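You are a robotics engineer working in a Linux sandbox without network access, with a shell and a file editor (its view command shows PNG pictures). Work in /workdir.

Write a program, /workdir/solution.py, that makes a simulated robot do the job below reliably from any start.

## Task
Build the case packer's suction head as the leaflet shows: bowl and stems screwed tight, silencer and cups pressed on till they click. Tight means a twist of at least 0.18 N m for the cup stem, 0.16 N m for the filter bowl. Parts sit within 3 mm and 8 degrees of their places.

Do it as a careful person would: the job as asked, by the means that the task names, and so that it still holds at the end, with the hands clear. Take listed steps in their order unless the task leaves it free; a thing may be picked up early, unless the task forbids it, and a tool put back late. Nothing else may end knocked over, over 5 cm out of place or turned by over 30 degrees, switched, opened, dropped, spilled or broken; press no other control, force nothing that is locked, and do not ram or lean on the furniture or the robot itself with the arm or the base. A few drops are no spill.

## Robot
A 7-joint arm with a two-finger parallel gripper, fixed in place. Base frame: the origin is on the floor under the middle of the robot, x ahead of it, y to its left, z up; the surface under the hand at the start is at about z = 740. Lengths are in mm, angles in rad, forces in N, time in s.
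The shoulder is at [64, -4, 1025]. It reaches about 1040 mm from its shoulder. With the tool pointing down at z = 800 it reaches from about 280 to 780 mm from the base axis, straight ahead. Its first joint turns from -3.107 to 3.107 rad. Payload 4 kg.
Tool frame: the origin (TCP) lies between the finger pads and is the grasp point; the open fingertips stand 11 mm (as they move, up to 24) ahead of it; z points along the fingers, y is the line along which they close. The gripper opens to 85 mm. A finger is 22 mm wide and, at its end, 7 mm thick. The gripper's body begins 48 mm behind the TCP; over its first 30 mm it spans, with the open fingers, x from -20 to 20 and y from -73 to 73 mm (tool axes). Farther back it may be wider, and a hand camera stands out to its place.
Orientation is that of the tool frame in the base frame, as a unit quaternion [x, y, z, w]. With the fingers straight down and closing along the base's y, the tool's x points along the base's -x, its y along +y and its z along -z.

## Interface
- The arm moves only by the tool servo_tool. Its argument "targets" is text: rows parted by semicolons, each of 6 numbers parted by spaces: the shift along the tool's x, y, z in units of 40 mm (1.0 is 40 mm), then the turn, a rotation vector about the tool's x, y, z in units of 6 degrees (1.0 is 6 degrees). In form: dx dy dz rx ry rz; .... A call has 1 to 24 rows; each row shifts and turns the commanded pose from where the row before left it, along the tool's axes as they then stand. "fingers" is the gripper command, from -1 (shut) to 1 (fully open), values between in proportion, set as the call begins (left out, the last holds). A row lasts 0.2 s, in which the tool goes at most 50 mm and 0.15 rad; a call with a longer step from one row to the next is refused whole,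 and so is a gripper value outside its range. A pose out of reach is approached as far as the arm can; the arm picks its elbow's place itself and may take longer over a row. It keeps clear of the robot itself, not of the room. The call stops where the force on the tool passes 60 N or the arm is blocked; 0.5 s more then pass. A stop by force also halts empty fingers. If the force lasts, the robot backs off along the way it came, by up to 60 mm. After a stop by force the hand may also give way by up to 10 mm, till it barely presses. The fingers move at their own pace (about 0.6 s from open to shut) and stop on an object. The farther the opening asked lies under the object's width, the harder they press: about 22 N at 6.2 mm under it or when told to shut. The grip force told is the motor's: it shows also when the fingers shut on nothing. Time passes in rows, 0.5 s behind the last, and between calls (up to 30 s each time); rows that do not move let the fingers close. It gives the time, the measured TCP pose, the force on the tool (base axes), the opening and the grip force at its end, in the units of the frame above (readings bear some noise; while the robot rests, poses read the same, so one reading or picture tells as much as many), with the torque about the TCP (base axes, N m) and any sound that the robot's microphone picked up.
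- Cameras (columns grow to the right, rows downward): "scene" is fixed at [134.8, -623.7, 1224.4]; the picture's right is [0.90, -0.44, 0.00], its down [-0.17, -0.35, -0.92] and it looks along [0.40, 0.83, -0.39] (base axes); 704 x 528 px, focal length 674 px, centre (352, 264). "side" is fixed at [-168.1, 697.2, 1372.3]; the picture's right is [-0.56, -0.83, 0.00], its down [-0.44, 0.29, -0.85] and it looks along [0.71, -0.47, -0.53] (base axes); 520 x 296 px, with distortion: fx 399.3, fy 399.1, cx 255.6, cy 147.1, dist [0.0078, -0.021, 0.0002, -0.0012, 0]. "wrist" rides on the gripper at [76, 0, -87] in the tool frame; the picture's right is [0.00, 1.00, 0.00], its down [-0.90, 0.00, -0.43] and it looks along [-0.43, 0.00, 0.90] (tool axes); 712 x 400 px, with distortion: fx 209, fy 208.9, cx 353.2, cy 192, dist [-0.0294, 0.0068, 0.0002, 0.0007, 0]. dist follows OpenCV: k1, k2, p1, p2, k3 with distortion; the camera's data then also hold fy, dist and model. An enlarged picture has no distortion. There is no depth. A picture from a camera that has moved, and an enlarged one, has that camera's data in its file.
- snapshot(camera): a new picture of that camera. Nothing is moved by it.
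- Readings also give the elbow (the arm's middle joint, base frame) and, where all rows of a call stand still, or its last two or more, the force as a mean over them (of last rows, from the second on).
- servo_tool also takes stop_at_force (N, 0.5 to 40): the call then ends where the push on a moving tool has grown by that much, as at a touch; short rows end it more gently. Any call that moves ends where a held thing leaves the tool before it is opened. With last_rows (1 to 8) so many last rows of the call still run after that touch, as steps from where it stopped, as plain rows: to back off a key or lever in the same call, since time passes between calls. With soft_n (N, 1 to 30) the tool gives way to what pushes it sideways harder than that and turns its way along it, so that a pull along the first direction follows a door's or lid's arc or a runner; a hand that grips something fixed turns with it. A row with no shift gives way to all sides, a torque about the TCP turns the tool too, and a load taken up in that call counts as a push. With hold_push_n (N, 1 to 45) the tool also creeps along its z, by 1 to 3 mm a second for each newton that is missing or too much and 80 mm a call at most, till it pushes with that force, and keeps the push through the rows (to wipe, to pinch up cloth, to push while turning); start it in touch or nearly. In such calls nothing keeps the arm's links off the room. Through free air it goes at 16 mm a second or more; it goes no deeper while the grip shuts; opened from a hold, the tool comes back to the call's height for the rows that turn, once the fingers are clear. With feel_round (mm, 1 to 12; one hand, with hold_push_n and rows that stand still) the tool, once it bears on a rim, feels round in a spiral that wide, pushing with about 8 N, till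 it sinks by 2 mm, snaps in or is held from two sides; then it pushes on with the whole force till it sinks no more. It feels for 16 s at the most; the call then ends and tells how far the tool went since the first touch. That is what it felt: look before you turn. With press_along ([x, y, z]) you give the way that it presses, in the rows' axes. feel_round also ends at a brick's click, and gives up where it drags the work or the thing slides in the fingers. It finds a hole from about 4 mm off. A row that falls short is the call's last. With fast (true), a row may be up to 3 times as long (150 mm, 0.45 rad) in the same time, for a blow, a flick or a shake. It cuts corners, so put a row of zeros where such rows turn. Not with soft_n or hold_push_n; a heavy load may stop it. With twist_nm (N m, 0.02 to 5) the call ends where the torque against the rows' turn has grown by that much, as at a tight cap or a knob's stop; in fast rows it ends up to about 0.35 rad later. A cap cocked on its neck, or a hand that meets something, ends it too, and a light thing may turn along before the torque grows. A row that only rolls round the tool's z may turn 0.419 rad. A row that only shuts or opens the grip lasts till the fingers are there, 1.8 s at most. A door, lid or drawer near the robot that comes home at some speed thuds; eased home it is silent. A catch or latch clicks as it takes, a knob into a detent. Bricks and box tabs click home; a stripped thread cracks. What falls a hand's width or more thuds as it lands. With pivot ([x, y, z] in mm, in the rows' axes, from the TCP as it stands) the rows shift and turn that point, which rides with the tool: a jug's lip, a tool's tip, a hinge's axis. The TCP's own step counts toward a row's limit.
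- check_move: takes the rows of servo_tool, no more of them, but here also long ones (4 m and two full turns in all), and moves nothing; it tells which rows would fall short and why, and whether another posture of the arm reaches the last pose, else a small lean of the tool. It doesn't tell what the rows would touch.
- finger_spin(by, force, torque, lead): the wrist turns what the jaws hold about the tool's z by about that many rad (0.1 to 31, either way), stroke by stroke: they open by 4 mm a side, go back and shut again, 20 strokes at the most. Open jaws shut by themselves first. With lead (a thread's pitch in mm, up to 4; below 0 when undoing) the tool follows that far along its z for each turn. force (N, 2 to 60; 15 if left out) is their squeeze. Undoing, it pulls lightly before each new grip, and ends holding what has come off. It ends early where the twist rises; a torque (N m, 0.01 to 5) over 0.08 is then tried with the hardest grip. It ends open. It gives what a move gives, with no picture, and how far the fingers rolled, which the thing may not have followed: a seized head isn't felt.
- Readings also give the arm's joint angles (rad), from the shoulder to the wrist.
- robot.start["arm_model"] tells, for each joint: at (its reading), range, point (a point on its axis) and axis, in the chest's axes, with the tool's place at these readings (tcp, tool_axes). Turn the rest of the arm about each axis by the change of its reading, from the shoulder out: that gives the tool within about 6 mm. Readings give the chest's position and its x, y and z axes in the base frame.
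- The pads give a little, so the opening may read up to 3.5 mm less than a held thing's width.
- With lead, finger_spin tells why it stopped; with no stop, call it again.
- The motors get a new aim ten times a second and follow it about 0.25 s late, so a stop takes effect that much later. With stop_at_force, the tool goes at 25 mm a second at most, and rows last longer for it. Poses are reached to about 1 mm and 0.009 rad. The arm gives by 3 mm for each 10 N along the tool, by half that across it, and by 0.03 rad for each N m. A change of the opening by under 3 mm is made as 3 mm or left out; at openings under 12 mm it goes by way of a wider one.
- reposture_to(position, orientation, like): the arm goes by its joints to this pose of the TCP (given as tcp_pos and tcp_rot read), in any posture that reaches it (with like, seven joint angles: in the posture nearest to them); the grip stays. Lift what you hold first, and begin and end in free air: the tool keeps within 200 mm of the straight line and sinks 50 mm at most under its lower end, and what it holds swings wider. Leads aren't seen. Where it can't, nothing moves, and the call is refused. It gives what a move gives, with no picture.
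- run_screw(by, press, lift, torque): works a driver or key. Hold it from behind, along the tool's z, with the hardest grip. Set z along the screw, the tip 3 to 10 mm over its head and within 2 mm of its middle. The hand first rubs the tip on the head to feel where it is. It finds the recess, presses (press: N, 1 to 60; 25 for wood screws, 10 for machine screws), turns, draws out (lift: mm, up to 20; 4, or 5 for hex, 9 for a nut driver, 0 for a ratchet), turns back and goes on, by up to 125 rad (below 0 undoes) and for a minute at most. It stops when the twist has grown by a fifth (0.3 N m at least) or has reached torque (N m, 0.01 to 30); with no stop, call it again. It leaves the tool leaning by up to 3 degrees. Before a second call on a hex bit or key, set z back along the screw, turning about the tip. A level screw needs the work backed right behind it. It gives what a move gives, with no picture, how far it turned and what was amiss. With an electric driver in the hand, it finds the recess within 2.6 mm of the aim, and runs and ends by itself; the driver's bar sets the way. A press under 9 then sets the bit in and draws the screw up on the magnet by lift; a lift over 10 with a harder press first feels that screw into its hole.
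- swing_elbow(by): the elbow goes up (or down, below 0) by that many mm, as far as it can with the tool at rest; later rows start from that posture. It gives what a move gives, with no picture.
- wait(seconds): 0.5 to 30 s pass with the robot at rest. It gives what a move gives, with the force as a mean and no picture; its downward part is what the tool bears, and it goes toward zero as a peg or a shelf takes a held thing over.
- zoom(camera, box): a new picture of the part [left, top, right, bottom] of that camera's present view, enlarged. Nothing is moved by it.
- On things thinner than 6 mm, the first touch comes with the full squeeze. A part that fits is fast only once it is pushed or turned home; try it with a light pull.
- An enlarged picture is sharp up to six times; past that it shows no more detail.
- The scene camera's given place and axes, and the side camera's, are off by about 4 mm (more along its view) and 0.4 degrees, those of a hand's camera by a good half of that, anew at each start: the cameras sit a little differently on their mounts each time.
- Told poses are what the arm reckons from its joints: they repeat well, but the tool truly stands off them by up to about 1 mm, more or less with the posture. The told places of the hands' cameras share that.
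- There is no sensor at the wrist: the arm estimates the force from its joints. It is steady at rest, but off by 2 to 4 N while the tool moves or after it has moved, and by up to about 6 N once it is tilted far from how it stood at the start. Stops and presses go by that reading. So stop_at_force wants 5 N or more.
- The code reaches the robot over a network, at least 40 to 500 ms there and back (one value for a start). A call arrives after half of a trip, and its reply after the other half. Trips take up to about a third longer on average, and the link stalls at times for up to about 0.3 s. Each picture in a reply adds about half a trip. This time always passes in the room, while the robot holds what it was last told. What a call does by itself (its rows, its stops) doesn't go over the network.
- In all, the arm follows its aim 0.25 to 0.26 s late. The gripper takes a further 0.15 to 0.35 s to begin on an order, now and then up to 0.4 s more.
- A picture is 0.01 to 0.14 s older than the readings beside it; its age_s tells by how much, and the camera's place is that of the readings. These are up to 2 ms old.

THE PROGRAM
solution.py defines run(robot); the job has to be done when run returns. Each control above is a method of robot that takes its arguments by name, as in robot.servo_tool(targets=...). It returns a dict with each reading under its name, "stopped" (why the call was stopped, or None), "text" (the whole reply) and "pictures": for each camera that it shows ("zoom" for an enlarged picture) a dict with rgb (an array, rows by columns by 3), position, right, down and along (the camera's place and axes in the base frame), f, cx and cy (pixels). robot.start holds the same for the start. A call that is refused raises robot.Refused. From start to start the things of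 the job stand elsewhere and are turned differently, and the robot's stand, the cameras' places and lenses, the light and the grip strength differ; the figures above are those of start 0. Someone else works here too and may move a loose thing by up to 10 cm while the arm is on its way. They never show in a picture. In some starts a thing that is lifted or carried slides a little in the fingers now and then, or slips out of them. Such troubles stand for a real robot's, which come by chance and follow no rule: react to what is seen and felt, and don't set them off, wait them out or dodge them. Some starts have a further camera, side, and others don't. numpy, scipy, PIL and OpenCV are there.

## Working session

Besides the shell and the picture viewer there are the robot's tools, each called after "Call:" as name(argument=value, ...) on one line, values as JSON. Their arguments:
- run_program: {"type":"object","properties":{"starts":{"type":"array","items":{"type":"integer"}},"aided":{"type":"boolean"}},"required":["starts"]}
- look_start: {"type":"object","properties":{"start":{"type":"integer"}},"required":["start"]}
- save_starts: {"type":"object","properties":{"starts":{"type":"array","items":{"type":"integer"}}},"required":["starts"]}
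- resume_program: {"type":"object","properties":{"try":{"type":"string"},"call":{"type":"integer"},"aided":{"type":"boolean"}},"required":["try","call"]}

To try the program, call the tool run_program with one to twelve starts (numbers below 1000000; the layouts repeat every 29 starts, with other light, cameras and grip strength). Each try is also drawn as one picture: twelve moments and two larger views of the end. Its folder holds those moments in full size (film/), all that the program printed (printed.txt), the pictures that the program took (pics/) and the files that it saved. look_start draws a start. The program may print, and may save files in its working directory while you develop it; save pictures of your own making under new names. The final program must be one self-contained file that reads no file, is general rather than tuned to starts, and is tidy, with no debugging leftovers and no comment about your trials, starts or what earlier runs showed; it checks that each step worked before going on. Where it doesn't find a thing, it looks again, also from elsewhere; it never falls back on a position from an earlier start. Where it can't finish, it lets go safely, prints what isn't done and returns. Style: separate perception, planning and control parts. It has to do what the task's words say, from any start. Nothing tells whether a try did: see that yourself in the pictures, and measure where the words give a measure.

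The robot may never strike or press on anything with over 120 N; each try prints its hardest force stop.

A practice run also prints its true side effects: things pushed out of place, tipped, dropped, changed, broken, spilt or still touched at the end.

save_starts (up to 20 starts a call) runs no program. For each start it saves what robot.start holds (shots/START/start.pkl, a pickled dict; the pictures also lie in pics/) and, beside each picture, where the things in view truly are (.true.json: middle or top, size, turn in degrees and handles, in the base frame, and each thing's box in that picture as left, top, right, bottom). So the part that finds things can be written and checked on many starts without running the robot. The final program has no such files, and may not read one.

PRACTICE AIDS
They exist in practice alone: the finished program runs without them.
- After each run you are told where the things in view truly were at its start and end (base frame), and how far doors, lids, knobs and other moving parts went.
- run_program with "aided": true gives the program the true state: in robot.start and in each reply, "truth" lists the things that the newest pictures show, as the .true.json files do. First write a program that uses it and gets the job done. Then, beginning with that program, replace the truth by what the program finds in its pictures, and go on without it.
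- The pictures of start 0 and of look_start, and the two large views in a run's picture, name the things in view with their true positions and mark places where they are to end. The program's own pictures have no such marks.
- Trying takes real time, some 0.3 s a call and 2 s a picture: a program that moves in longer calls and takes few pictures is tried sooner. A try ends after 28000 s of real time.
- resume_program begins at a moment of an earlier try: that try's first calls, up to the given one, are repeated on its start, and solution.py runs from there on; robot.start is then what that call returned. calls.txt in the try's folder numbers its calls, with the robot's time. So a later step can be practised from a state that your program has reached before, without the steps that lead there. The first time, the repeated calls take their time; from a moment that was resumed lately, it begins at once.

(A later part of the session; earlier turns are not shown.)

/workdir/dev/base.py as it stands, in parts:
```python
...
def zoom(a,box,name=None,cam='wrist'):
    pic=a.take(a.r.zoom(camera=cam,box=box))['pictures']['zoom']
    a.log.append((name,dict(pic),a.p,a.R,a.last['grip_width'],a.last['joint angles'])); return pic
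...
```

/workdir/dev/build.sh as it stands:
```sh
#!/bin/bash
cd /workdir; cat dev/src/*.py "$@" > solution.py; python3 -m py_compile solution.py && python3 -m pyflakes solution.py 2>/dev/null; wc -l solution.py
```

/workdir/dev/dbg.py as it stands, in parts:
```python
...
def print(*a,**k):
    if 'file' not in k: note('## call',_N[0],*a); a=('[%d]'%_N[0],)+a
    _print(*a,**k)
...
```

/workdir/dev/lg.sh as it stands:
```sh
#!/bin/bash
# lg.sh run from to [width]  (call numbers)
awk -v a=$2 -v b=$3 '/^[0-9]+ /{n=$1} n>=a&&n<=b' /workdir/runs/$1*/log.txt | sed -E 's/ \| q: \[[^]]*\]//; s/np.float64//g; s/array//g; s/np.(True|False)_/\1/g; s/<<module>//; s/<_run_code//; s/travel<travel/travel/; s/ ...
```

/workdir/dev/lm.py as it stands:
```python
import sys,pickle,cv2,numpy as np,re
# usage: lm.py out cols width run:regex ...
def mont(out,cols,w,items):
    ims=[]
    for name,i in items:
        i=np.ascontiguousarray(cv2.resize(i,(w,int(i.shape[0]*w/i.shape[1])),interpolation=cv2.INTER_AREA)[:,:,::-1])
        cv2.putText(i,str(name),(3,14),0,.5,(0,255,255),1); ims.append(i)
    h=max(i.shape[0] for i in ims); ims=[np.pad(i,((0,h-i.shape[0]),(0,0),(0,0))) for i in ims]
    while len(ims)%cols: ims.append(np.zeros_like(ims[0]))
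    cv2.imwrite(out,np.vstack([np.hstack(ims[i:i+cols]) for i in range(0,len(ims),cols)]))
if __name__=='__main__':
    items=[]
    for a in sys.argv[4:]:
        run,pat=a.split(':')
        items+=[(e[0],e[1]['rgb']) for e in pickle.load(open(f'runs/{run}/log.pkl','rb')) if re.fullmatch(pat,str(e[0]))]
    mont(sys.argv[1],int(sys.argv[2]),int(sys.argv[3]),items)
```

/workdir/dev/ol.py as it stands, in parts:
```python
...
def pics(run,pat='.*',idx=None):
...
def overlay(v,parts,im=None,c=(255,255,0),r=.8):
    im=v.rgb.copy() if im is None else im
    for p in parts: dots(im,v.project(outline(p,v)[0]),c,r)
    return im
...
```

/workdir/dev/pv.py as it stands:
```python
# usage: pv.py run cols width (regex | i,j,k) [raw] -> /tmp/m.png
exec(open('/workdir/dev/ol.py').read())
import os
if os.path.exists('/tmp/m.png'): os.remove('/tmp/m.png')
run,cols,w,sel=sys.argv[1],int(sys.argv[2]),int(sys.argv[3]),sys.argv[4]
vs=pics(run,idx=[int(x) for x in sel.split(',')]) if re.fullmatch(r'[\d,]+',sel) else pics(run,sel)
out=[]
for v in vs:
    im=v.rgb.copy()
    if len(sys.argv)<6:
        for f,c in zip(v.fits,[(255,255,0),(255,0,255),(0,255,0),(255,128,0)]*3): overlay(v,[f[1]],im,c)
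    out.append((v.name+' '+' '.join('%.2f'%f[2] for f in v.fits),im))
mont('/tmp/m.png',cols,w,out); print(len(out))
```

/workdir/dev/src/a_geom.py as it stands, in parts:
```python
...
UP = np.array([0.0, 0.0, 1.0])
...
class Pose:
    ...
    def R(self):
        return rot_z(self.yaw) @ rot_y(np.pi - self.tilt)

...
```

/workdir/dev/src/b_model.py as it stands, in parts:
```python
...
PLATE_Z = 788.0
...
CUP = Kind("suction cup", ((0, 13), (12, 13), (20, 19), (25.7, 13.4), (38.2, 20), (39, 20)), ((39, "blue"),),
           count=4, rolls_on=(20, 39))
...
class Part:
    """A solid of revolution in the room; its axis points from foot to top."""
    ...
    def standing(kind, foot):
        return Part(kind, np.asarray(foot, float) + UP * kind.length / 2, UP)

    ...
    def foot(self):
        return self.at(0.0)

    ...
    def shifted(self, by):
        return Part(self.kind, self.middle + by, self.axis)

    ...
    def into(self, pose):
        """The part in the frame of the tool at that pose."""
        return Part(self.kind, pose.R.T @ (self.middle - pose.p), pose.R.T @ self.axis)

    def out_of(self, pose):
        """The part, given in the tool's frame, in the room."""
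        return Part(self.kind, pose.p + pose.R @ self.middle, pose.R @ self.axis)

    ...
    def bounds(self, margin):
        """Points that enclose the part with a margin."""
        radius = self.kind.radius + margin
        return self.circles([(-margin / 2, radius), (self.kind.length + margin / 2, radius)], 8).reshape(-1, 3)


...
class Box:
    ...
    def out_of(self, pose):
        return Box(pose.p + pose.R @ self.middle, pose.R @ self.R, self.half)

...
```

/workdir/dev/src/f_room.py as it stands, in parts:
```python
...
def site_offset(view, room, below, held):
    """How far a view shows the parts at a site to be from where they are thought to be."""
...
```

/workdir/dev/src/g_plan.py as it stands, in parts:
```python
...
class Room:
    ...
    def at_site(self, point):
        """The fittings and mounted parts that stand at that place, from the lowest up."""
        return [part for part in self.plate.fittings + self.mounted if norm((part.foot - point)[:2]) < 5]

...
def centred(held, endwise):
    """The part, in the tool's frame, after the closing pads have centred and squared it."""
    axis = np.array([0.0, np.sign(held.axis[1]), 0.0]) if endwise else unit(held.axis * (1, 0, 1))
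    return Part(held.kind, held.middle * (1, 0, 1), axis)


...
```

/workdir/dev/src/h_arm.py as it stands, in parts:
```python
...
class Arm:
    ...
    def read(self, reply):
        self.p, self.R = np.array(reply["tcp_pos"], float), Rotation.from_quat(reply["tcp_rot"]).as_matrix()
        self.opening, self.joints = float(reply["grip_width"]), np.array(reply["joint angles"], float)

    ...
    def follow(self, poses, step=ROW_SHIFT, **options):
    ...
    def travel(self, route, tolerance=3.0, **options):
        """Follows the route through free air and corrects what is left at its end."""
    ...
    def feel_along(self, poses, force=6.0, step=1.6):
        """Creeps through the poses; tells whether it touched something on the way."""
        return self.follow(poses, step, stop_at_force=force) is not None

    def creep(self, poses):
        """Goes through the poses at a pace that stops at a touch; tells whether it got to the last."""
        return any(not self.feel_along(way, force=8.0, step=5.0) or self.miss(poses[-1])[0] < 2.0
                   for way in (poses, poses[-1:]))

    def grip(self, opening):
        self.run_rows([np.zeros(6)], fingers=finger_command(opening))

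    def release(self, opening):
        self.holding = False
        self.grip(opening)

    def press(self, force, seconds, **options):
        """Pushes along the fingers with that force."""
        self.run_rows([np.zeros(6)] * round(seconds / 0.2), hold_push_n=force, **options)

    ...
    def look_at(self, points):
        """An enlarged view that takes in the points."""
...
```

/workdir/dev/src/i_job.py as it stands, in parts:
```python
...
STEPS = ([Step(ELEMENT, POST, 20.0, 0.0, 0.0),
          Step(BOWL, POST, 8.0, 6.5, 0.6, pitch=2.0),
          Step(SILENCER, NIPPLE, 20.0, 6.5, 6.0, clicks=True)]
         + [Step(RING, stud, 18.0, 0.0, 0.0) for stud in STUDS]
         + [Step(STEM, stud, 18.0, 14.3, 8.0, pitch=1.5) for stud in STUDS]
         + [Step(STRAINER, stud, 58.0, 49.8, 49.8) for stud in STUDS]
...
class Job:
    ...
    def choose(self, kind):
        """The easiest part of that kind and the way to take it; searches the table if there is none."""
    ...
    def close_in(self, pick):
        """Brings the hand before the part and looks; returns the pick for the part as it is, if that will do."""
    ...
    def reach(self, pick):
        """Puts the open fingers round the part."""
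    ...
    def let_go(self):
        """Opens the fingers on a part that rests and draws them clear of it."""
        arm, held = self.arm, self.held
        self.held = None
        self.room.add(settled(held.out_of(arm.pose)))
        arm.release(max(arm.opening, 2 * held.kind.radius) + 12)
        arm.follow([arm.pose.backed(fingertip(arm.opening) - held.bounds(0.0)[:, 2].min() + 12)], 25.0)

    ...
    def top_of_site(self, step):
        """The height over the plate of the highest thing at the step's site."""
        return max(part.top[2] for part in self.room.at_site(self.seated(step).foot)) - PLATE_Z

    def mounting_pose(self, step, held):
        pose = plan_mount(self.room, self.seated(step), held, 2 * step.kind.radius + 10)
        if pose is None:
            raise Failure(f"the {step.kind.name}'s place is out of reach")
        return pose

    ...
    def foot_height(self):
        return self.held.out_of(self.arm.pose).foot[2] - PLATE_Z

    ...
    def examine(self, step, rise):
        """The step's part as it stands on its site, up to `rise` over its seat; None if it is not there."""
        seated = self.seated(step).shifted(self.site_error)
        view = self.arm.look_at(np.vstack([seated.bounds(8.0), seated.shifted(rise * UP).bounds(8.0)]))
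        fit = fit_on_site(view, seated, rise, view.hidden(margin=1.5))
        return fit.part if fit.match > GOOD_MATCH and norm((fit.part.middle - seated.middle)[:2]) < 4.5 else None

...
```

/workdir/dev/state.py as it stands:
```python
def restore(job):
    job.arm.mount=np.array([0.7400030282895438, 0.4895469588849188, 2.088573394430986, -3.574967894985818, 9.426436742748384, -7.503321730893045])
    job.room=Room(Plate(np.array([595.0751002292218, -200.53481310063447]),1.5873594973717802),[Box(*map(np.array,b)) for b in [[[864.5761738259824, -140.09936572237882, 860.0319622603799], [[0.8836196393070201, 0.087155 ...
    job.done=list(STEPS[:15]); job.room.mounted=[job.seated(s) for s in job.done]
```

Call:
resume_program(try="020_start5", call=457)

```text
start 5: the program ran to its end; ended at 1513 s after 72 calls; force stops 0; side effects: none; picture: runs/021_start5/film.png
truly, at the start (base frame, mm): spacer ring middle [569.0, 14.0, 744.0], turned -22.0 degrees; dust strainer middle [685.0, -555.0, 749.0], turned -109.0 degrees; spacer ring middle [653.0, 160.0, 744.0], turned -120.0 degrees; dust strainer middle [785.0, -585.0, 749.0], turned 173.0 degrees; dust strainer middle [473.0, -554.0, 749.0], turned 64.0 degrees; spacer ring middle [495.0, 217.0, 744.0], turned 76.0 degrees; filter element middle [490.0, -89.0, 758.0], turned -43.0 degrees; cup stem middle [670.0, -47.0, 752.0], turned -131.0 degrees; suction cup middle [732.0, -446.0, 759.0], turned 94.0 degrees; cup stem middle [412.0, 100.0, 752.0], turned -55.0 degrees; suction cup middle [474.0, -198.0, 759.0], turned 111.0 degrees; cup stem middle [381.0, 173.0, 752.0], turned -143.0 degrees; suction cup middle [592.0, -662.0, 759.0], turned -67.0 degrees; cup stem middle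 [640.0, 45.0, 752.0], turned -154.0 degrees; suction cup middle [330.0, -292.0, 759.0], turned 79.0 degrees; filter bowl middle [549.0, 96.0, 765.0], turned -75.0 degrees
truly, at the end (base frame, mm): spacer ring middle [552.0, -112.0, 792.0], turned -67.0 degrees; dust strainer middle [638.0, -112.0, 847.0], turned -78.0 degrees; spacer ring middle [637.0, -112.0, 792.0], turned -102.0 degrees; dust strainer middle [551.0, -288.0, 847.0], turned -179.0 degrees; spacer ring middle [638.0, -287.0, 792.0], turned -7.0 degrees; dust strainer middle [552.0, -112.0, 847.0], turned 104.0 degrees; spacer ring middle [553.0, -288.0, 792.0], turned 94.0 degrees; dust strainer middle [638.0, -288.0, 847.0], turned 33.0 degrees; filter element middle [596.0, -172.0, 806.0], turned -50.0 degrees; cup stem middle [552.0, -112.0, 821.0], turned -111.0 degrees; suction cup middle [732.0, -446.0, 759.0], turned 94.0 degrees; cup stem middle [638.0, -288.0, 821.0], turned -126.0 degrees; suction cup middle [506.0, -202.0, 758.0], turned 112.0 degrees; cup stem middle [552.0, -288.0, 821.0], turned 48.0 degrees; suction cup middle [592.0, -662.0, 759.0], turned -67.0 degrees; cup stem middle [638.0, -112.0, 821.0], turned -69.0 degrees
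[8] squeeze 34 w 35.5 g 3.4
[14]  felt foot 46.0 [0.4, 0.6, 2.2] 34.8 2.2 stopped in row 21: the held thing left the tool; the commanded pose is now the measured one
[15]  press foot 36.6 [0.3, 0.7, 3.5] 37.6 13.3 None []
[16]  press foot 35.1 [-1.4, 0.7, 13.4] 37.6 12.8 None ['snap']
[17]  lifted 37.6 13.2 None ['snap', 'pop']
[20]  down dz -3.1 None
[26] squeeze 32 w 33.2 g 3.0
[32]  felt foot 56.6 [-0.6, -0.1, 0.6] 33.2 4.2 stopped in row 17: the force on the tool changed by as much as was asked; the commanded pose now lies on the row's line, as far along as the tool got
[33]  press foot 51.9 [0.5, 0.7, 4.0] 33.2 3.3 None []
[34]  press foot 33.6 [0.8, 1.9, 3.8] 32.9 3.4 None []
[35]  lifted 33.2 3.1 None []
[38]  down dz -2.6 None
[44] squeeze 30 w 31.9 g 7.1
[50]  felt foot 54.7 [0.2, -0.9, -0.8] 31.5 5.1 stopped in row 18: the force on the tool changed by as much as was asked; the commanded pose now lies on the row's line, as far along as the tool got
[51]  press foot 51.2 [0.3, 1.1, 5.4] 31.5 6.3 None []
[52]  press foot 36.1 [0.1, 1.6, 4.7] 31.5 5.5 None []
[53]  lifted 31.5 5.7 None []
[56]  down dz -3.6 None
[64] Traceback (most recent call last):
  File "solution.py", line 2098, in run
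    try: (globals().get('experiment') or Job.run)(job)
         ~~~~~~~~~~~~~~~~~~~~~~~~~~~~~~~~~~~~~~~~^^^^^
  File "solution.py", line 2125, in experiment
    job.reach(pick); arm.grip(s)
    ~~~~~~~~~^^^^^^
  File "solution.py", line 1807, in reach
    arm, grasp = self.arm, pick.grasp
                           ^^^^^^^^^^
AttributeError: 'NoneType' object has no attribute 'grasp'

real 1198 s, cpu 12 s
```

```bash
cd /workdir; cat > /tmp/a.py <<'E'
exec(open('/workdir/dev/ol.py').read())
import copy
out=[]
for v in pics('021_start5'):
    if 'held' in v.e:
        held=Part(CUP,*v.e['held']).out_of(v.pose)
        q=copy.copy(v); q.K=v.K.copy(); q.K[0,0]*=v.opening/38.5
        out.append((v.name+' w%.1f'%v.opening,overlay(q,[held])))
for s in (34,32,30): out.append((str(s),cv2.imread(f'runs/021_start5/side_{s}.png')[...,::-1].copy()))
mont('/tmp/m.png',3,660,out)
E
python3 /tmp/a.py
```

```text
(no output)
```

View /tmp/m.png

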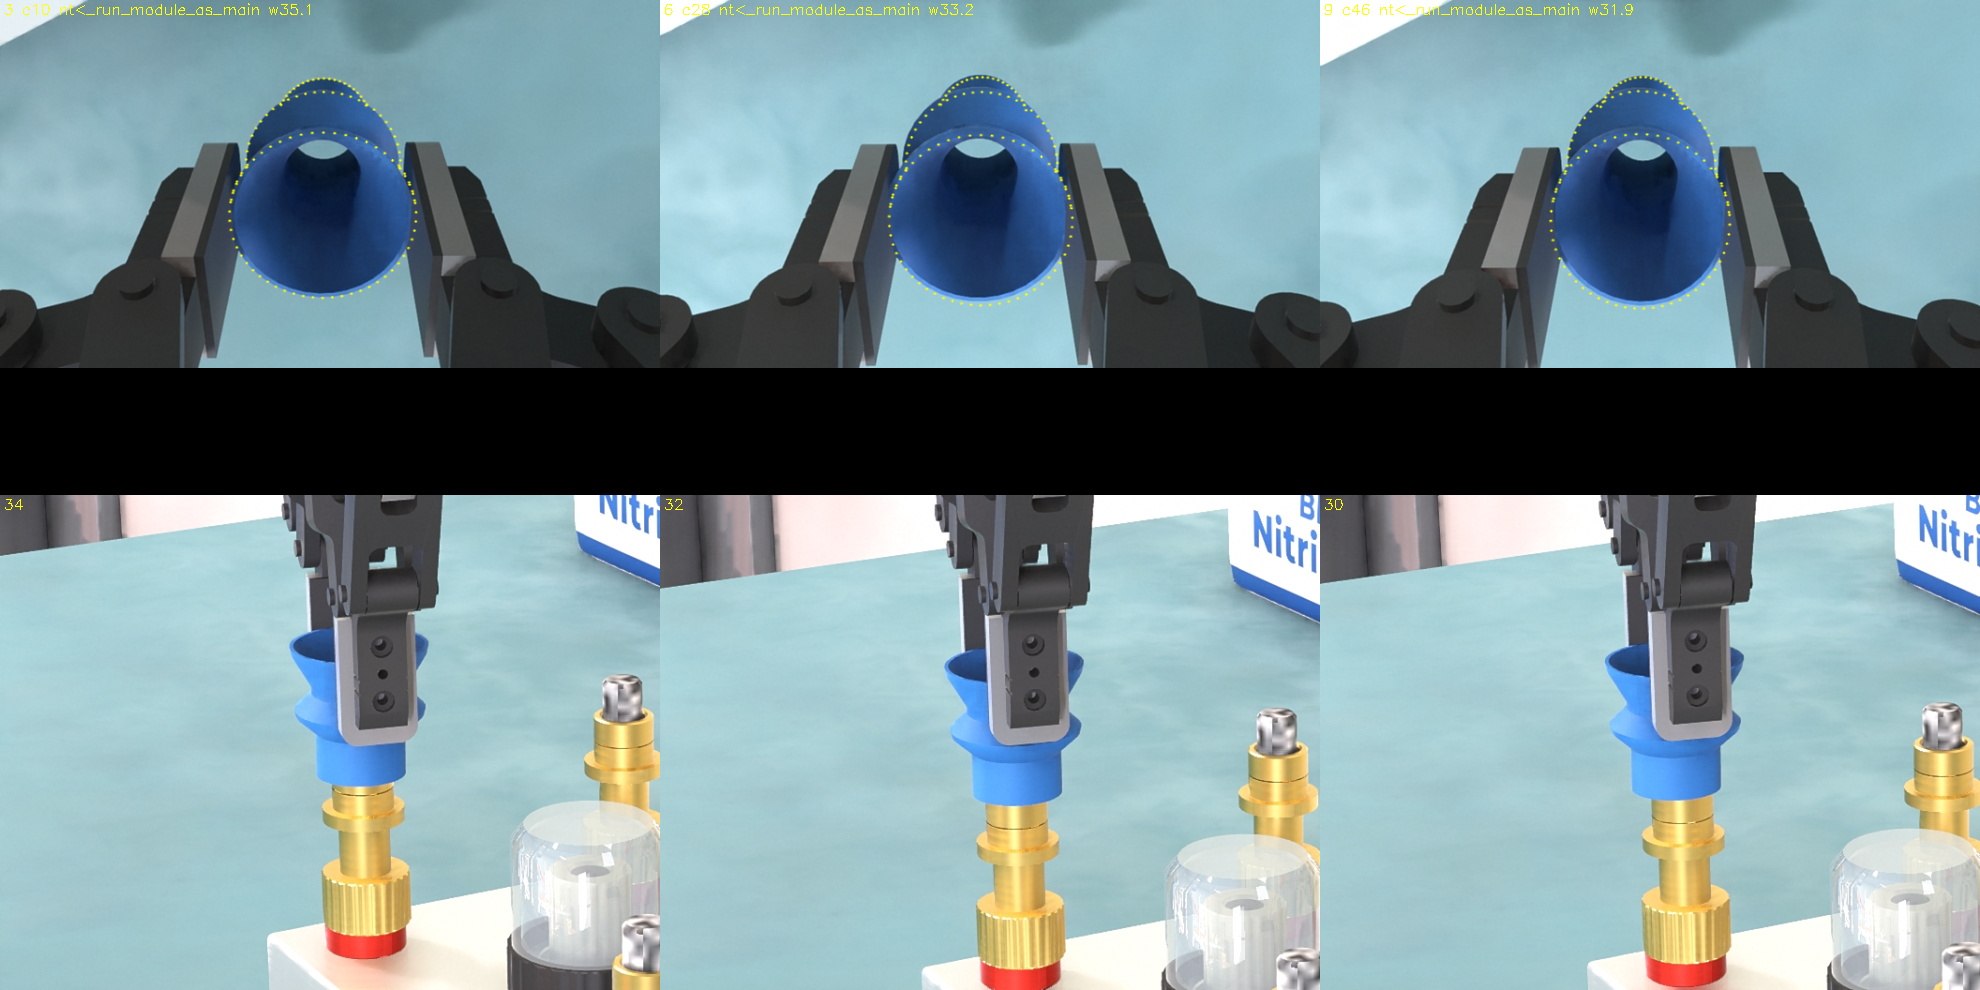

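```bash
cd /workdir; cat > dev/x3.py <<'E'

def experiment(job):
    restore(job); arm=job.arm; room=job.room
    room.loose=[Part.standing(CUP,(475,-198,740))]
    step=STEPS[15]
    def side(tag):
        for cam in ('scene',):
            pic=job.arm.robot.snapshot(camera=cam)['pictures'][cam]
            c=job.seated(step).middle+10*UP
            l=c-pic['position']; u=pic['cx']+pic['f']*(l@pic['right'])/(l@pic['along']); v=pic['cy']+pic['f']*(l@pic['down'])/(l@pic['along'])
            z=job.arm.robot.zoom(camera=cam,box=[int(u-59),int(v-44),int(u+59),int(v+44)])['pictures']['zoom']
            cv2.imwrite('side_%s.png'%tag,np.asarray(z['rgb'],np.uint8)[...,::-1])
    for i,(dx,dy) in enumerate(((0,0),(1,0),(0,1),(-1,0),(0,-1),(1.8,0),(0,1.8),(-1.8,0),(0,-1.8),(2.8,0))):
      try:
        pick=None
        while pick is None: pick=job.close_in(job.choose(CUP))
        job.reach(pick); p0=arm.pose; arm.grip(0)
        job.held=centred(pick.part.into(arm.pose),False)
        print('off',dx,dy,'w',arm.opening,'g',arm.reply['grasp_force'],'dz %.1f'%(arm.p[2]-p0.p[2]),arm.reply['contact_force'])
        arm.follow([pick.standoff],25.0)
        arm.look_at(job.held.out_of(arm.pose).bounds(10.0)); _PICS[-1]['held']=(job.held.middle,job.held.axis)
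        seated=job.seated(step); pose=job.mounting_pose(step,job.held); below=room.at_site(seated.foot)
        job.travel(pose.shifted((job.top_of_site(step)+56-step.seat)*UP))
        view=arm.look_at(np.vstack([job.held.out_of(arm.pose).bounds(6.0)]+[p.bounds(14.0) for p in below]))
        err=site_offset(view,room,below,job.held.out_of(view.pose)); job.site_error=err
        pose=pose.shifted(seated.foot+err-job.held.out_of(pose).foot+pose.R@np.array([dx,dy,0]))
        at=lambda h:pose.shifted((h-step.seat)*UP); top=job.top_of_site(step)
        arm.creep([at(top+16),at(top+8)])
        arm.feel_along([at(top+5),at(step.rest-2)])
        print(' felt foot %.1f'%job.foot_height(),arm.reply['contact_force'],arm.opening,arm.reply['grasp_force'],'miss',arm.R.T@(arm.p-pose.p))
        arm.release(46)
        part=job.examine(step,16); side('%d'%i)
        print(' rise',part and round(part.foot[2]-PLATE_Z-step.seat,1))
        arm.follow([at(step.rest)],5.0); arm.grip(0)
        print(' regrip',arm.opening,arm.reply['grasp_force'],arm.reply['contact_force'],arm.sounds)
        arm.press(12.0,1.6,soft_n=2.0)
        print(' press foot %.1f'%job.foot_height(),arm.reply['contact_force'],arm.opening,arm.reply['stopped'],arm.sounds)
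        arm.follow([at(top+25)],4.0)
        print(' lifted',arm.opening,arm.reply['stopped'],arm.sounds); arm.sounds.clear()
        p=pick.grasp
        job.travel(p.shifted(30*UP)); arm.feel_along([p.shifted(-20*UP)],step=2.5)
        print(' down dz %.1f'%(arm.p[2]-p.p[2])); job.let_go()
      except Setback as e: print('setback',e)
E
dev/build.sh dev/dbg.py dev/state.py dev/x3.py
```

```text
2151 solution.py
```

Call:
resume_program(try="020_start5", call=457)

```text
start 5: the program ran to its end; ended at 1836 s after 256 calls; force stops 0; side effects: none; picture: runs/022_start5/film.png
truly, at the start (base frame, mm): spacer ring middle [569.0, 14.0, 744.0], turned -22.0 degrees; dust strainer middle [685.0, -555.0, 749.0], turned -109.0 degrees; spacer ring middle [653.0, 160.0, 744.0], turned -120.0 degrees; dust strainer middle [785.0, -585.0, 749.0], turned 173.0 degrees; dust strainer middle [473.0, -554.0, 749.0], turned 64.0 degrees; spacer ring middle [495.0, 217.0, 744.0], turned 76.0 degrees; filter element middle [490.0, -89.0, 758.0], turned -43.0 degrees; cup stem middle [670.0, -47.0, 752.0], turned -131.0 degrees; suction cup middle [732.0, -446.0, 759.0], turned 94.0 degrees; cup stem middle [412.0, 100.0, 752.0], turned -55.0 degrees; suction cup middle [474.0, -198.0, 759.0], turned 111.0 degrees; cup stem middle [381.0, 173.0, 752.0], turned -143.0 degrees; suction cup middle [592.0, -662.0, 759.0], turned -67.0 degrees; cup stem middle [640.0, 45.0, 752.0], turned -154.0 degrees; suction cup middle [330.0, -292.0, 759.0], turned 79.0 degrees; filter bowl middle [549.0, 96.0, 765.0], turned -75.0 degrees
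truly, at the end (base frame, mm): spacer ring middle [552.0, -112.0, 792.0], turned -67.0 degrees; dust strainer middle [638.0, -112.0, 847.0], turned -78.0 degrees; spacer ring middle [637.0, -112.0, 792.0], turned -102.0 degrees; dust strainer middle [551.0, -288.0, 847.0], turned -179.0 degrees; spacer ring middle [638.0, -287.0, 792.0], turned -7.0 degrees; dust strainer middle [550.0, -114.0, 850.0], turned 87.0 degrees; spacer ring middle [553.0, -288.0, 792.0], turned 94.0 degrees; dust strainer middle [638.0, -288.0, 847.0], turned 33.0 degrees; filter element middle [596.0, -172.0, 806.0], turned -50.0 degrees; cup stem middle [552.0, -112.0, 821.0], turned -110.0 degrees; suction cup middle [732.0, -446.0, 759.0], turned 94.0 degrees; cup stem middle [638.0, -288.0, 821.0], turned -126.0 degrees; suction cup middle [563.0, -238.0, 806.0], turned -18.0 degrees; cup stem middle [552.0, -288.0, 821.0], turned 48.0 degrees; suction cup middle [592.0, -662.0, 759.0], turned -67.0 degrees; cup stem middle [638.0, -112.0, 821.0], turned -69.0 degrees
e []
[36]  lifted 39.5 None []
[38]  down dz -0.9
[44] off 0 1 w 26.4 g 35.6 dz 2.1 [1.7, 0.1, 5.0]
[50]  felt foot 58.2 [0.7, 0.3, 1.1] 26.8 35.2 miss [ -0.44  -0.63 -13.71]
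[52]  rise 1.3
[54]  regrip 39.5 37.5 [-0.3, 0.1, -0.3] []
[55]  press foot 42.8 [-0.1, 3.1, 10.0] 39.5 None ['snap']
[56]  lifted 39.1 None ['snap', 'pop']
[58]  down dz 2.1
[64] off -1 0 w 26.0 g 36.8 dz 1.8 [-0.9, 1.1, 5.9]
[70]  felt foot 57.7 [-0.4, 0.8, 0.7] 26.0 35.9 miss [ -0.02  -0.2  -13.2 ]
[72]  rise None
[74]  regrip 39.1 37.4 [-0.2, 0.2, -0.8] []
[75]  press foot 43.2 [-1.0, 0.1, 11.6] 39.1 None []
[76]  lifted 39.1 None []
[78]  down dz 0.3
[84] off 0 -1 w 25.6 g 37.5 dz 2.6 [-1.4, 0.5, 5.1]
[90]  felt foot 55.1 [-0.1, 0.6, 1.0] 25.3 37.9 miss [ -0.03   0.24 -10.6 ]
[92]  rise 1.3
[94]  regrip 39.5 37.0 [0.3, 0.8, 0.0] []
[95]  press foot 44.1 [-0.6, -0.1, 11.4] 39.5 None ['snap']
[96]  lifted 39.1 None ['snap', 'pop']
[98]  down dz 2.4
[104] off 1.8 0 w 26.0 g 38.5 dz 1.4 [-1.2, 1.0, 2.8]
[110]  felt foot 57.7 [0.3, 0.4, -0.2] 26.0 38.0 miss [  0.62  -0.22 -13.19]
[112]  rise None
[114]  regrip 36.5 38.0 [0.0, 0.6, 0.3] []
[115]  press foot 44.1 [-1.4, 1.0, 11.2] 36.9 None []
[116]  lifted 36.5 None []
[118]  down dz -3.7
[130] off 0 1.8 w 26.8 g 36.9 dz 1.4 [-1.6, 0.9, 5.2]
[136]  felt foot 68.9 [-0.5, 0.4, 0.7] 26.8 36.9 miss [  0.72  -0.73 -24.4 ]
[138]  rise None
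[140]  regrip 13.1 37.6 [5.0, 3.9, 14.3] []
[141]  press foot 55.9 [-0.7, 1.0, 14.3] 12.7 None []
[142]  lifted 12.7 None []
[144]  down dz 11.1
[156] off -1.8 0 w 26.8 g 34.7 dz 0.5 [0.1, 0.5, -0.8]
[162]  felt foot 71.4 [0.5, 1.5, -1.1] 26.4 31.9 miss [  4.12   0.62 -27.03]
[164]  rise None
[166]  regrip 0.0 28.4 [1.4, -0.1, -0.1] []
[167]  press foot 41.0 [0.7, -0.2, -0.9] 0.0 stopped in row 3: the held thing left the tool; the commanded pose is now the measured one []
[168]  lifted 0.0 None []
[170]  down dz -7.0
[182] off 0 -1.8 w 25.3 g 37.7 dz 0.6 [0.1, 1.0, 4.8]
[188]  felt foot 73.0 [2.0, 0.2, 0.3] 25.3 37.8 miss [  3.78  -1.05 -28.72]
[190]  rise None
[192]  regrip 17.3 37.9 [0.3, -2.3, 2.0] []
[193]  press foot 46.3 [-1.2, -1.0, 11.0] 17.3 None []
[194]  lifted 17.3 None []
[200]  down dz -7.7
[218] off 2.8 0 w 26.8 g 37.1 dz 0.3 [0.1, 1.5, 2.3]
[224]  felt foot 44.0 [-2.2, 1.7, 5.5] 26.4 34.2 miss [ 0.43 -0.77  0.63]
[226]  rise None
[228]  regrip 0.0 30.9 [-1.1, 0.6, 0.3] []
[229]  press foot 12.6 [-1.0, 0.8, 0.2] 0.0 None []
[230]  lifted 0.0 None []
[232]  down dz -11.9
real 478 s, cpu 27 s
```

```bash
cd /workdir; head -14 runs/022_start5/printed.txt; cat > /tmp/a.py <<'E'
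exec(open('/workdir/dev/ol.py').read())
import copy
out=[]
for v in pics('022_start5'):
    if 'held' in v.e and len(out)<4:
        held=Part(CUP,*v.e['held']).out_of(v.pose)
        q=copy.copy(v); q.K=v.K.copy(); q.K[0,0]*=v.opening/40
        out.append((v.name+' w%.1f'%v.opening,overlay(q,[held])))
for s in range(8): out.append((str(s),cv2.imread(f'runs/022_start5/side_{s}.png')[60:400,130:580,::-1].copy()))
mont('/tmp/m.png',4,480,out)
E
python3 /tmp/a.py
```

```text
[4] off 0 0 w 26.4 g 36.6 dz 0.8 [0.8, 1.5, 1.4]
[10]  felt foot 57.9 [-1.1, 1.1, 0.5] 26.0 35.3 miss [  0.18   0.26 -13.4 ]
[12]  rise 1.1
[14]  regrip 39.5 37.8 [0.8, 1.1, 0.0] []
[15]  press foot 44.5 [-1.2, 0.7, 12.4] 39.5 None ['snap']
[16]  lifted 26.8 None ['snap', 'pop']
[18]  down dz 3.7
[24] off 1 0 w 26.4 g 37.6 dz 1.9 [-1.0, 1.6, 3.6]
[30]  felt foot 57.9 [-1.0, 0.7, 0.4] 26.4 37.5 miss [ -0.94   0.49 -13.41]
[32]  rise None
[34]  regrip 39.5 37.4 [0.4, 1.3, -0.7] []
[35]  press foot 43.5 [-1.1, 0.9, 11.1] 39.5 None []
[36]  lifted 39.5 None []
[38]  down dz -0.9
```

View /tmp/m.png

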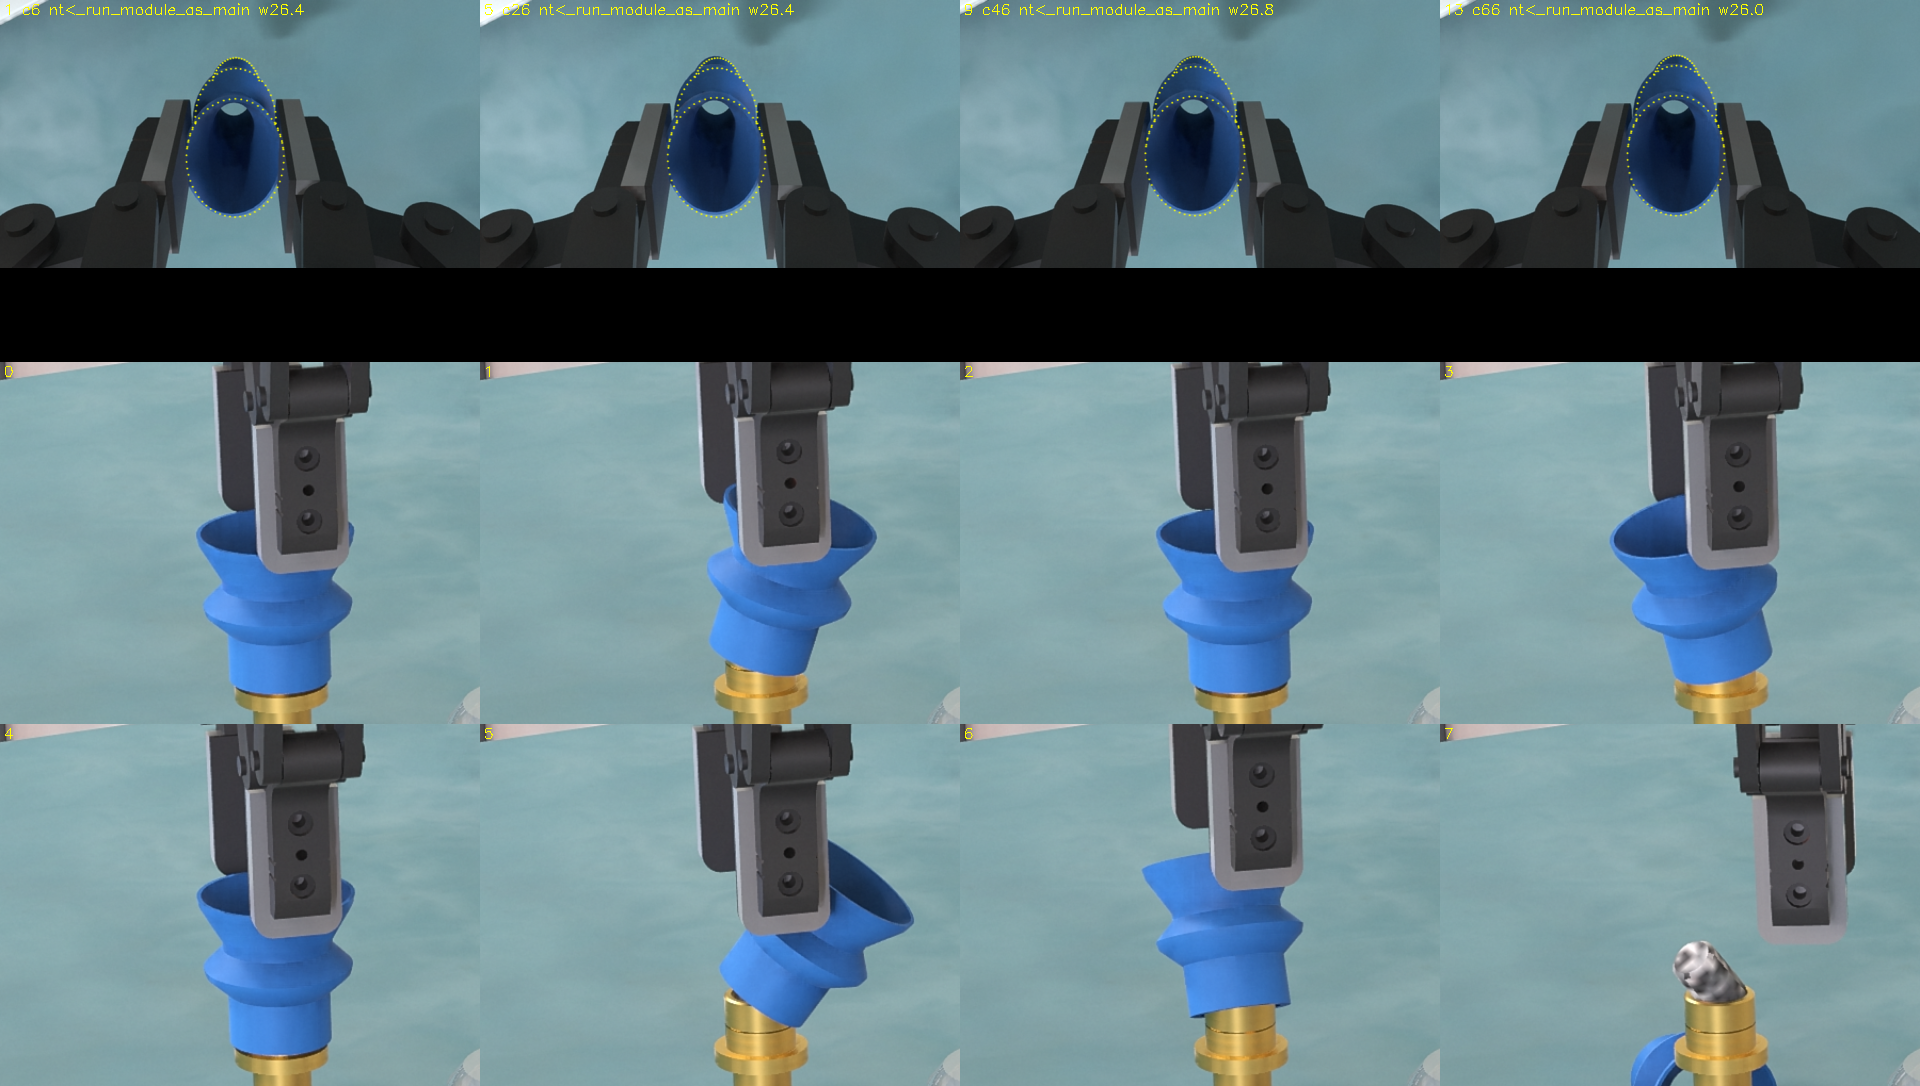

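```bash
cd /workdir; dev/lg.sh 020_start9 388 403 170 | grep -v "^ fit"; echo; dev/lg.sh 020_start9 425 428 170 | grep -v "^ fit"; echo;  dev/lg.sh 020_start9 476 512 170 | grep -v "^ fit"
```

```text
388 zoom close_in<fetch pic 113 
389 servo creep<reach {saf: 8.0 'n': 7} 1208.7 | [559.2 -458.7 786.6] | F: [-0.1 -1.6 2.0] | w: 56.4 | g: 0.0
390 servo grip<take {'fingers': -0.15 'n': 1} 1209.7 | [559.4 -458.6 787.0] | F: [-0.4 -1.9 1.9] | w: 34.5 | g: 29.1
391 servo take<fetch {'n': 2} 1210.6 | [559.4 -459.2 815.5] | F: [-2.7 0.8 -0.6] | w: 36.0 | g: 0.1 | stopped in row 2: the held thing left the tool; the commanded pose i
## call 391 Setback: the part left the fingers.
392 wait wait<resume {'seconds': 1.5} 1212.7 | [559.4 -459.2 815.6] | F: [-2.7 0.8 -0.8] | w: 36.0 | g: 0.0
393 servo travel<look_from {'fingers': 1.0 'n': 8} 1214.8 | [530.1 -453.1 911.4] | F: [-0.2 0.7 1.0] | w: 85.2 | g: 0.1
394 snapshot look_from<look_around pic 114 
395 servo travel<look_from {'fingers': 1.0 'n': 10} 1217.6 | [551.7 -430.8 912.1] | F: [0.0 -0.3 1.3] | w: 85.2 | g: 0.1
396 snapshot look_from<look_around pic 115 
 update_parts cup [ 560. -460. 760.] up; cup [ 479. -473. 760.] up; cup [ 497. -568. 760.] up; cup [ 419. -337. 760.] up
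 choose cup [ 560. -460. 760.] up roll 0 tilt 0 lean 0 end 0 slack 16 aside 0
397 servo travel<close_in {'fingers': 0.32 'n': 8} 1221.1 | [559.6 -459.1 814.3] | F: [-2.0 -0.3 2.2] | w: 56.4 | g: 0.0
398 zoom close_in<fetch pic 116 
399 servo creep<reach {saf: 8.0 'n': 6} 1223.2 | [558.5 -458.4 786.8] | F: [-1.3 -0.8 -0.5] | w: 56.4 | g: 0.1
400 servo grip<take {'fingers': -0.15 'n': 1} 1224.4 | [558.6 -458.5 788.1] | F: [-1.3 -1.0 -1.0] | w: 32.0 | g: 22.0
401 servo grip<release {'fingers': 0.32 'n': 1} 1225.5 | [558.7 -458.5 787.0] | F: [-1.2 -1.3 -0.6] | w: 56.0 | g: 0.1
402 servo take<fetch {'n': 2} 1226.5 | [558.6 -459.3 815.5] | F: [-0.6 -1.2 -0.8] | w: 56.0 | g: 0.0
## call 402 Setback: the fingers did not close on the cup.
403 wait wait<resume {'seconds': 1.5} 1228.5 | [558.8 -459.1 815.6] | F: [-0.6 -1.2 -0.8] | w: 56.0 | g: 0.1

425 servo creep<reach {saf: 8.0 'n': 6} 1266.3 | [419.6 -337.7 787.3] | F: [0.1 1.2 1.3] | w: 56.4 | g: 0.0
426 servo grip<take {'fingers': -0.15 'n': 1} 1267.6 | [420.0 -337.9 788.7] | F: [-0.4 1.7 4.4] | w: 29.6 | g: 13.0
427 servo grip<release {'fingers': 0.32 'n': 1} 1268.6 | [419.6 -337.9 787.0] | F: [0.3 1.8 1.6] | w: 56.0 | g: 0.1
428 servo take<fetch {'n': 2} 1269.6 | [418.9 -337.1 815.6] | F: [-0.6 -0.4 -0.4] | w: 56.0 | g: 0.0
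## call 428 Setback: the fingers did not close on the cup.

476 servo creep<reach {saf: 8.0 'n': 7} 1342.8 | [563.6 -410.0 786.1] | F: [-0.1 1.3 1.6] | w: 56.8 | g: 0.0
477 servo grip<take {'fingers': -0.15 'n': 1} 1343.9 | [563.7 -410.0 786.6] | F: [-0.3 1.3 2.4] | w: 36.4 | g: 2.5
478 servo take<fetch {'n': 2} 1344.9 | [563.9 -410.3 815.2] | F: [-1.9 -0.4 1.5] | w: 36.4 | g: 2.6
479 zoom measure_held<take pic 137 
 measure_held (True True) held [-0.37 0.54 27.1 ] [ 0. 0. -1.]
480 servo travel<align {'n': 10} 1347.8 | [552.9 -236.9 959.4] | F: [-1.7 -0.2 1.3] | w: 36.4 | g: 2.5
481 zoom align pic 138 
 measure_held (True True) held [-0.34 0.87 27.1 ] [ 0. 0. -1.]
 site_offset [ 0.35 -0.08 0. ]
482 servo creep<insert {saf: 8.0 'n': 10} 1350.9 | [553.6 -237.1 911.6] | F: [-1.8 0.3 2.2] | w: 36.4 | g: 2.0
483 servo insert {saf: 6.0 'n': 22} 1355.0 | [553.5 -237.7 885.0] | F: [-2.7 0.2 6.1] | w: 36.8 | g: 4.0 | stopped in row 19: the held thing left the tool; the commanded 
## call 483 Setback: the part left the fingers.
484 wait wait<resume {'seconds': 1.5} 1357.0 | [553.5 -237.7 885.0] | F: [-2.8 0.2 3.3] | w: 36.8 | g: 2.2
485 servo travel<revisit {'fingers': 0.41 'n': 4} 1358.4 | [552.1 -237.9 941.5] | F: [-1.7 -0.4 2.1] | w: 60.5 | g: 0.1
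486 zoom examine<revisit pic 139 
 examine None
487 servo travel<look_from {'fingers': 1.0 'n': 6} 1360.4 | [524.2 -240.8 911.4] | F: [-0.9 -0.1 0.6] | w: 85.2 | g: 0.0
488 snapshot look_from<look_around pic 140 
489 servo travel<look_from {'fingers': 1.0 'n': 11} 1363.5 | [537.8 -212.3 911.4] | F: [-1.3 0.9 1.8] | w: 85.2 | g: 0.1
490 snapshot look_from<look_around pic 141 
 update_parts cup [ 496. -566. 760.] up
491 servo travel<view_plate {'fingers': 1.0 'n': 9} 1366.3 | [607.0 -125.3 936.7] | F: [-0.7 -0.8 1.1] | w: 85.2 | g: 0.1
492 zoom view_plate<search_plate pic 142 
493 servo travel<view_plate {'fingers': 1.0 'n': 13} 1369.7 | [550.6 -142.9 935.2] | F: [-1.0 0.7 2.0] | w: 85.2 | g: 0.1
494 zoom view_plate<search_plate pic 143 
495 servo travel<view_plate {'fingers': 1.0 'n': 14} 1373.2 | [582.6 -174.9 936.9] | F: [-0.9 -0.6 0.9] | w: 85.2 | g: 0.0
496 zoom view_plate<search_plate pic 144 
 find_on_plate None
 choose cup [ 496. -566. 760.] up roll 0 tilt 0 lean 0 end 0 slack 16 aside 0
497 servo travel<close_in {'fingers': 0.32 'n': 20} 1407.9 | [497.9 -567.7 817.0] | F: [-1.8 -0.4 3.7] | w: 56.4 | g: 0.2
498 servo travel<close_in {saf: 10.0 'n': 1} 1408.6 | [494.1 -565.3 812.7] | F: [-0.3 -0.2 1.9] | w: 56.4 | g: 0.1
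499 zoom close_in<fetch pic 145 
500 servo creep<reach {saf: 8.0 'n': 6} 1410.7 | [496.9 -567.4 787.1] | F: [-0.2 -0.7 3.5] | w: 56.4 | g: 0.0
501 servo grip<take {'fingers': -0.15 'n': 1} 1412.1 | [496.8 -567.5 787.4] | F: [-0.5 -0.7 3.2] | w: 34.8 | g: 2.2
502 servo take<fetch {'n': 2} 1413.0 | [496.4 -568.4 815.1] | F: [0.1 -0.5 0.2] | w: 34.8 | g: 2.2
503 zoom measure_held<take pic 146 
 measure_held (True True) held [-0.18 0.76 27.9 ] [-0. -0. -1.]
504 servo travel<align {'n': 13} 1416.7 | [551.6 -237.6 961.1] | F: [-2.3 -1.2 3.2] | w: 34.8 | g: 2.0
505 zoom align<resume pic 147 
 measure_held (True True) held [-0.2 0.65 27.9 ] [-0. 0. -1.]
 site_offset [0. 0. 0.]
506 servo creep<insert {saf: 8.0 'n': 11} 1419.4 | [552.6 -238.0 922.4] | F: [-1.8 0.2 3.0] | w: 34.8 | g: 2.0 | stopped in row 9: the held thing left the tool; the comma
## call 506 Setback: the part left the fingers.
507 wait wait<resume {'seconds': 1.5} 1421.5 | [552.5 -238.0 922.5] | F: [-1.8 0.3 1.7] | w: 34.8 | g: 2.2
508 servo travel<revisit {'fingers': 0.41 'n': 3} 1422.6 | [552.1 -237.6 940.8] | F: [-1.6 -0.3 1.4] | w: 60.8 | g: 0.0 | heard: thud
509 zoom examine<revisit pic 148 
 examine None
510 servo travel<look_from {'fingers': 1.0 'n': 6} 1424.6 | [522.8 -240.7 911.6] | F: [-0.7 0.0 0.2] | w: 85.2 | g: 0.2
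511 snapshot look_from<look_around pic 149 
512 servo travel<look_from {'fingers': 1.0 'n': 10} 1427.4 | [537.0 -213.0 910.8] | F: [-2.3 0.8 1.9] | w: 85.2 | g: 0.0
```

```bash
cd /workdir; python3 dev/pv.py 020_start9 2 700 138,139,147,148
```

```text
4
```

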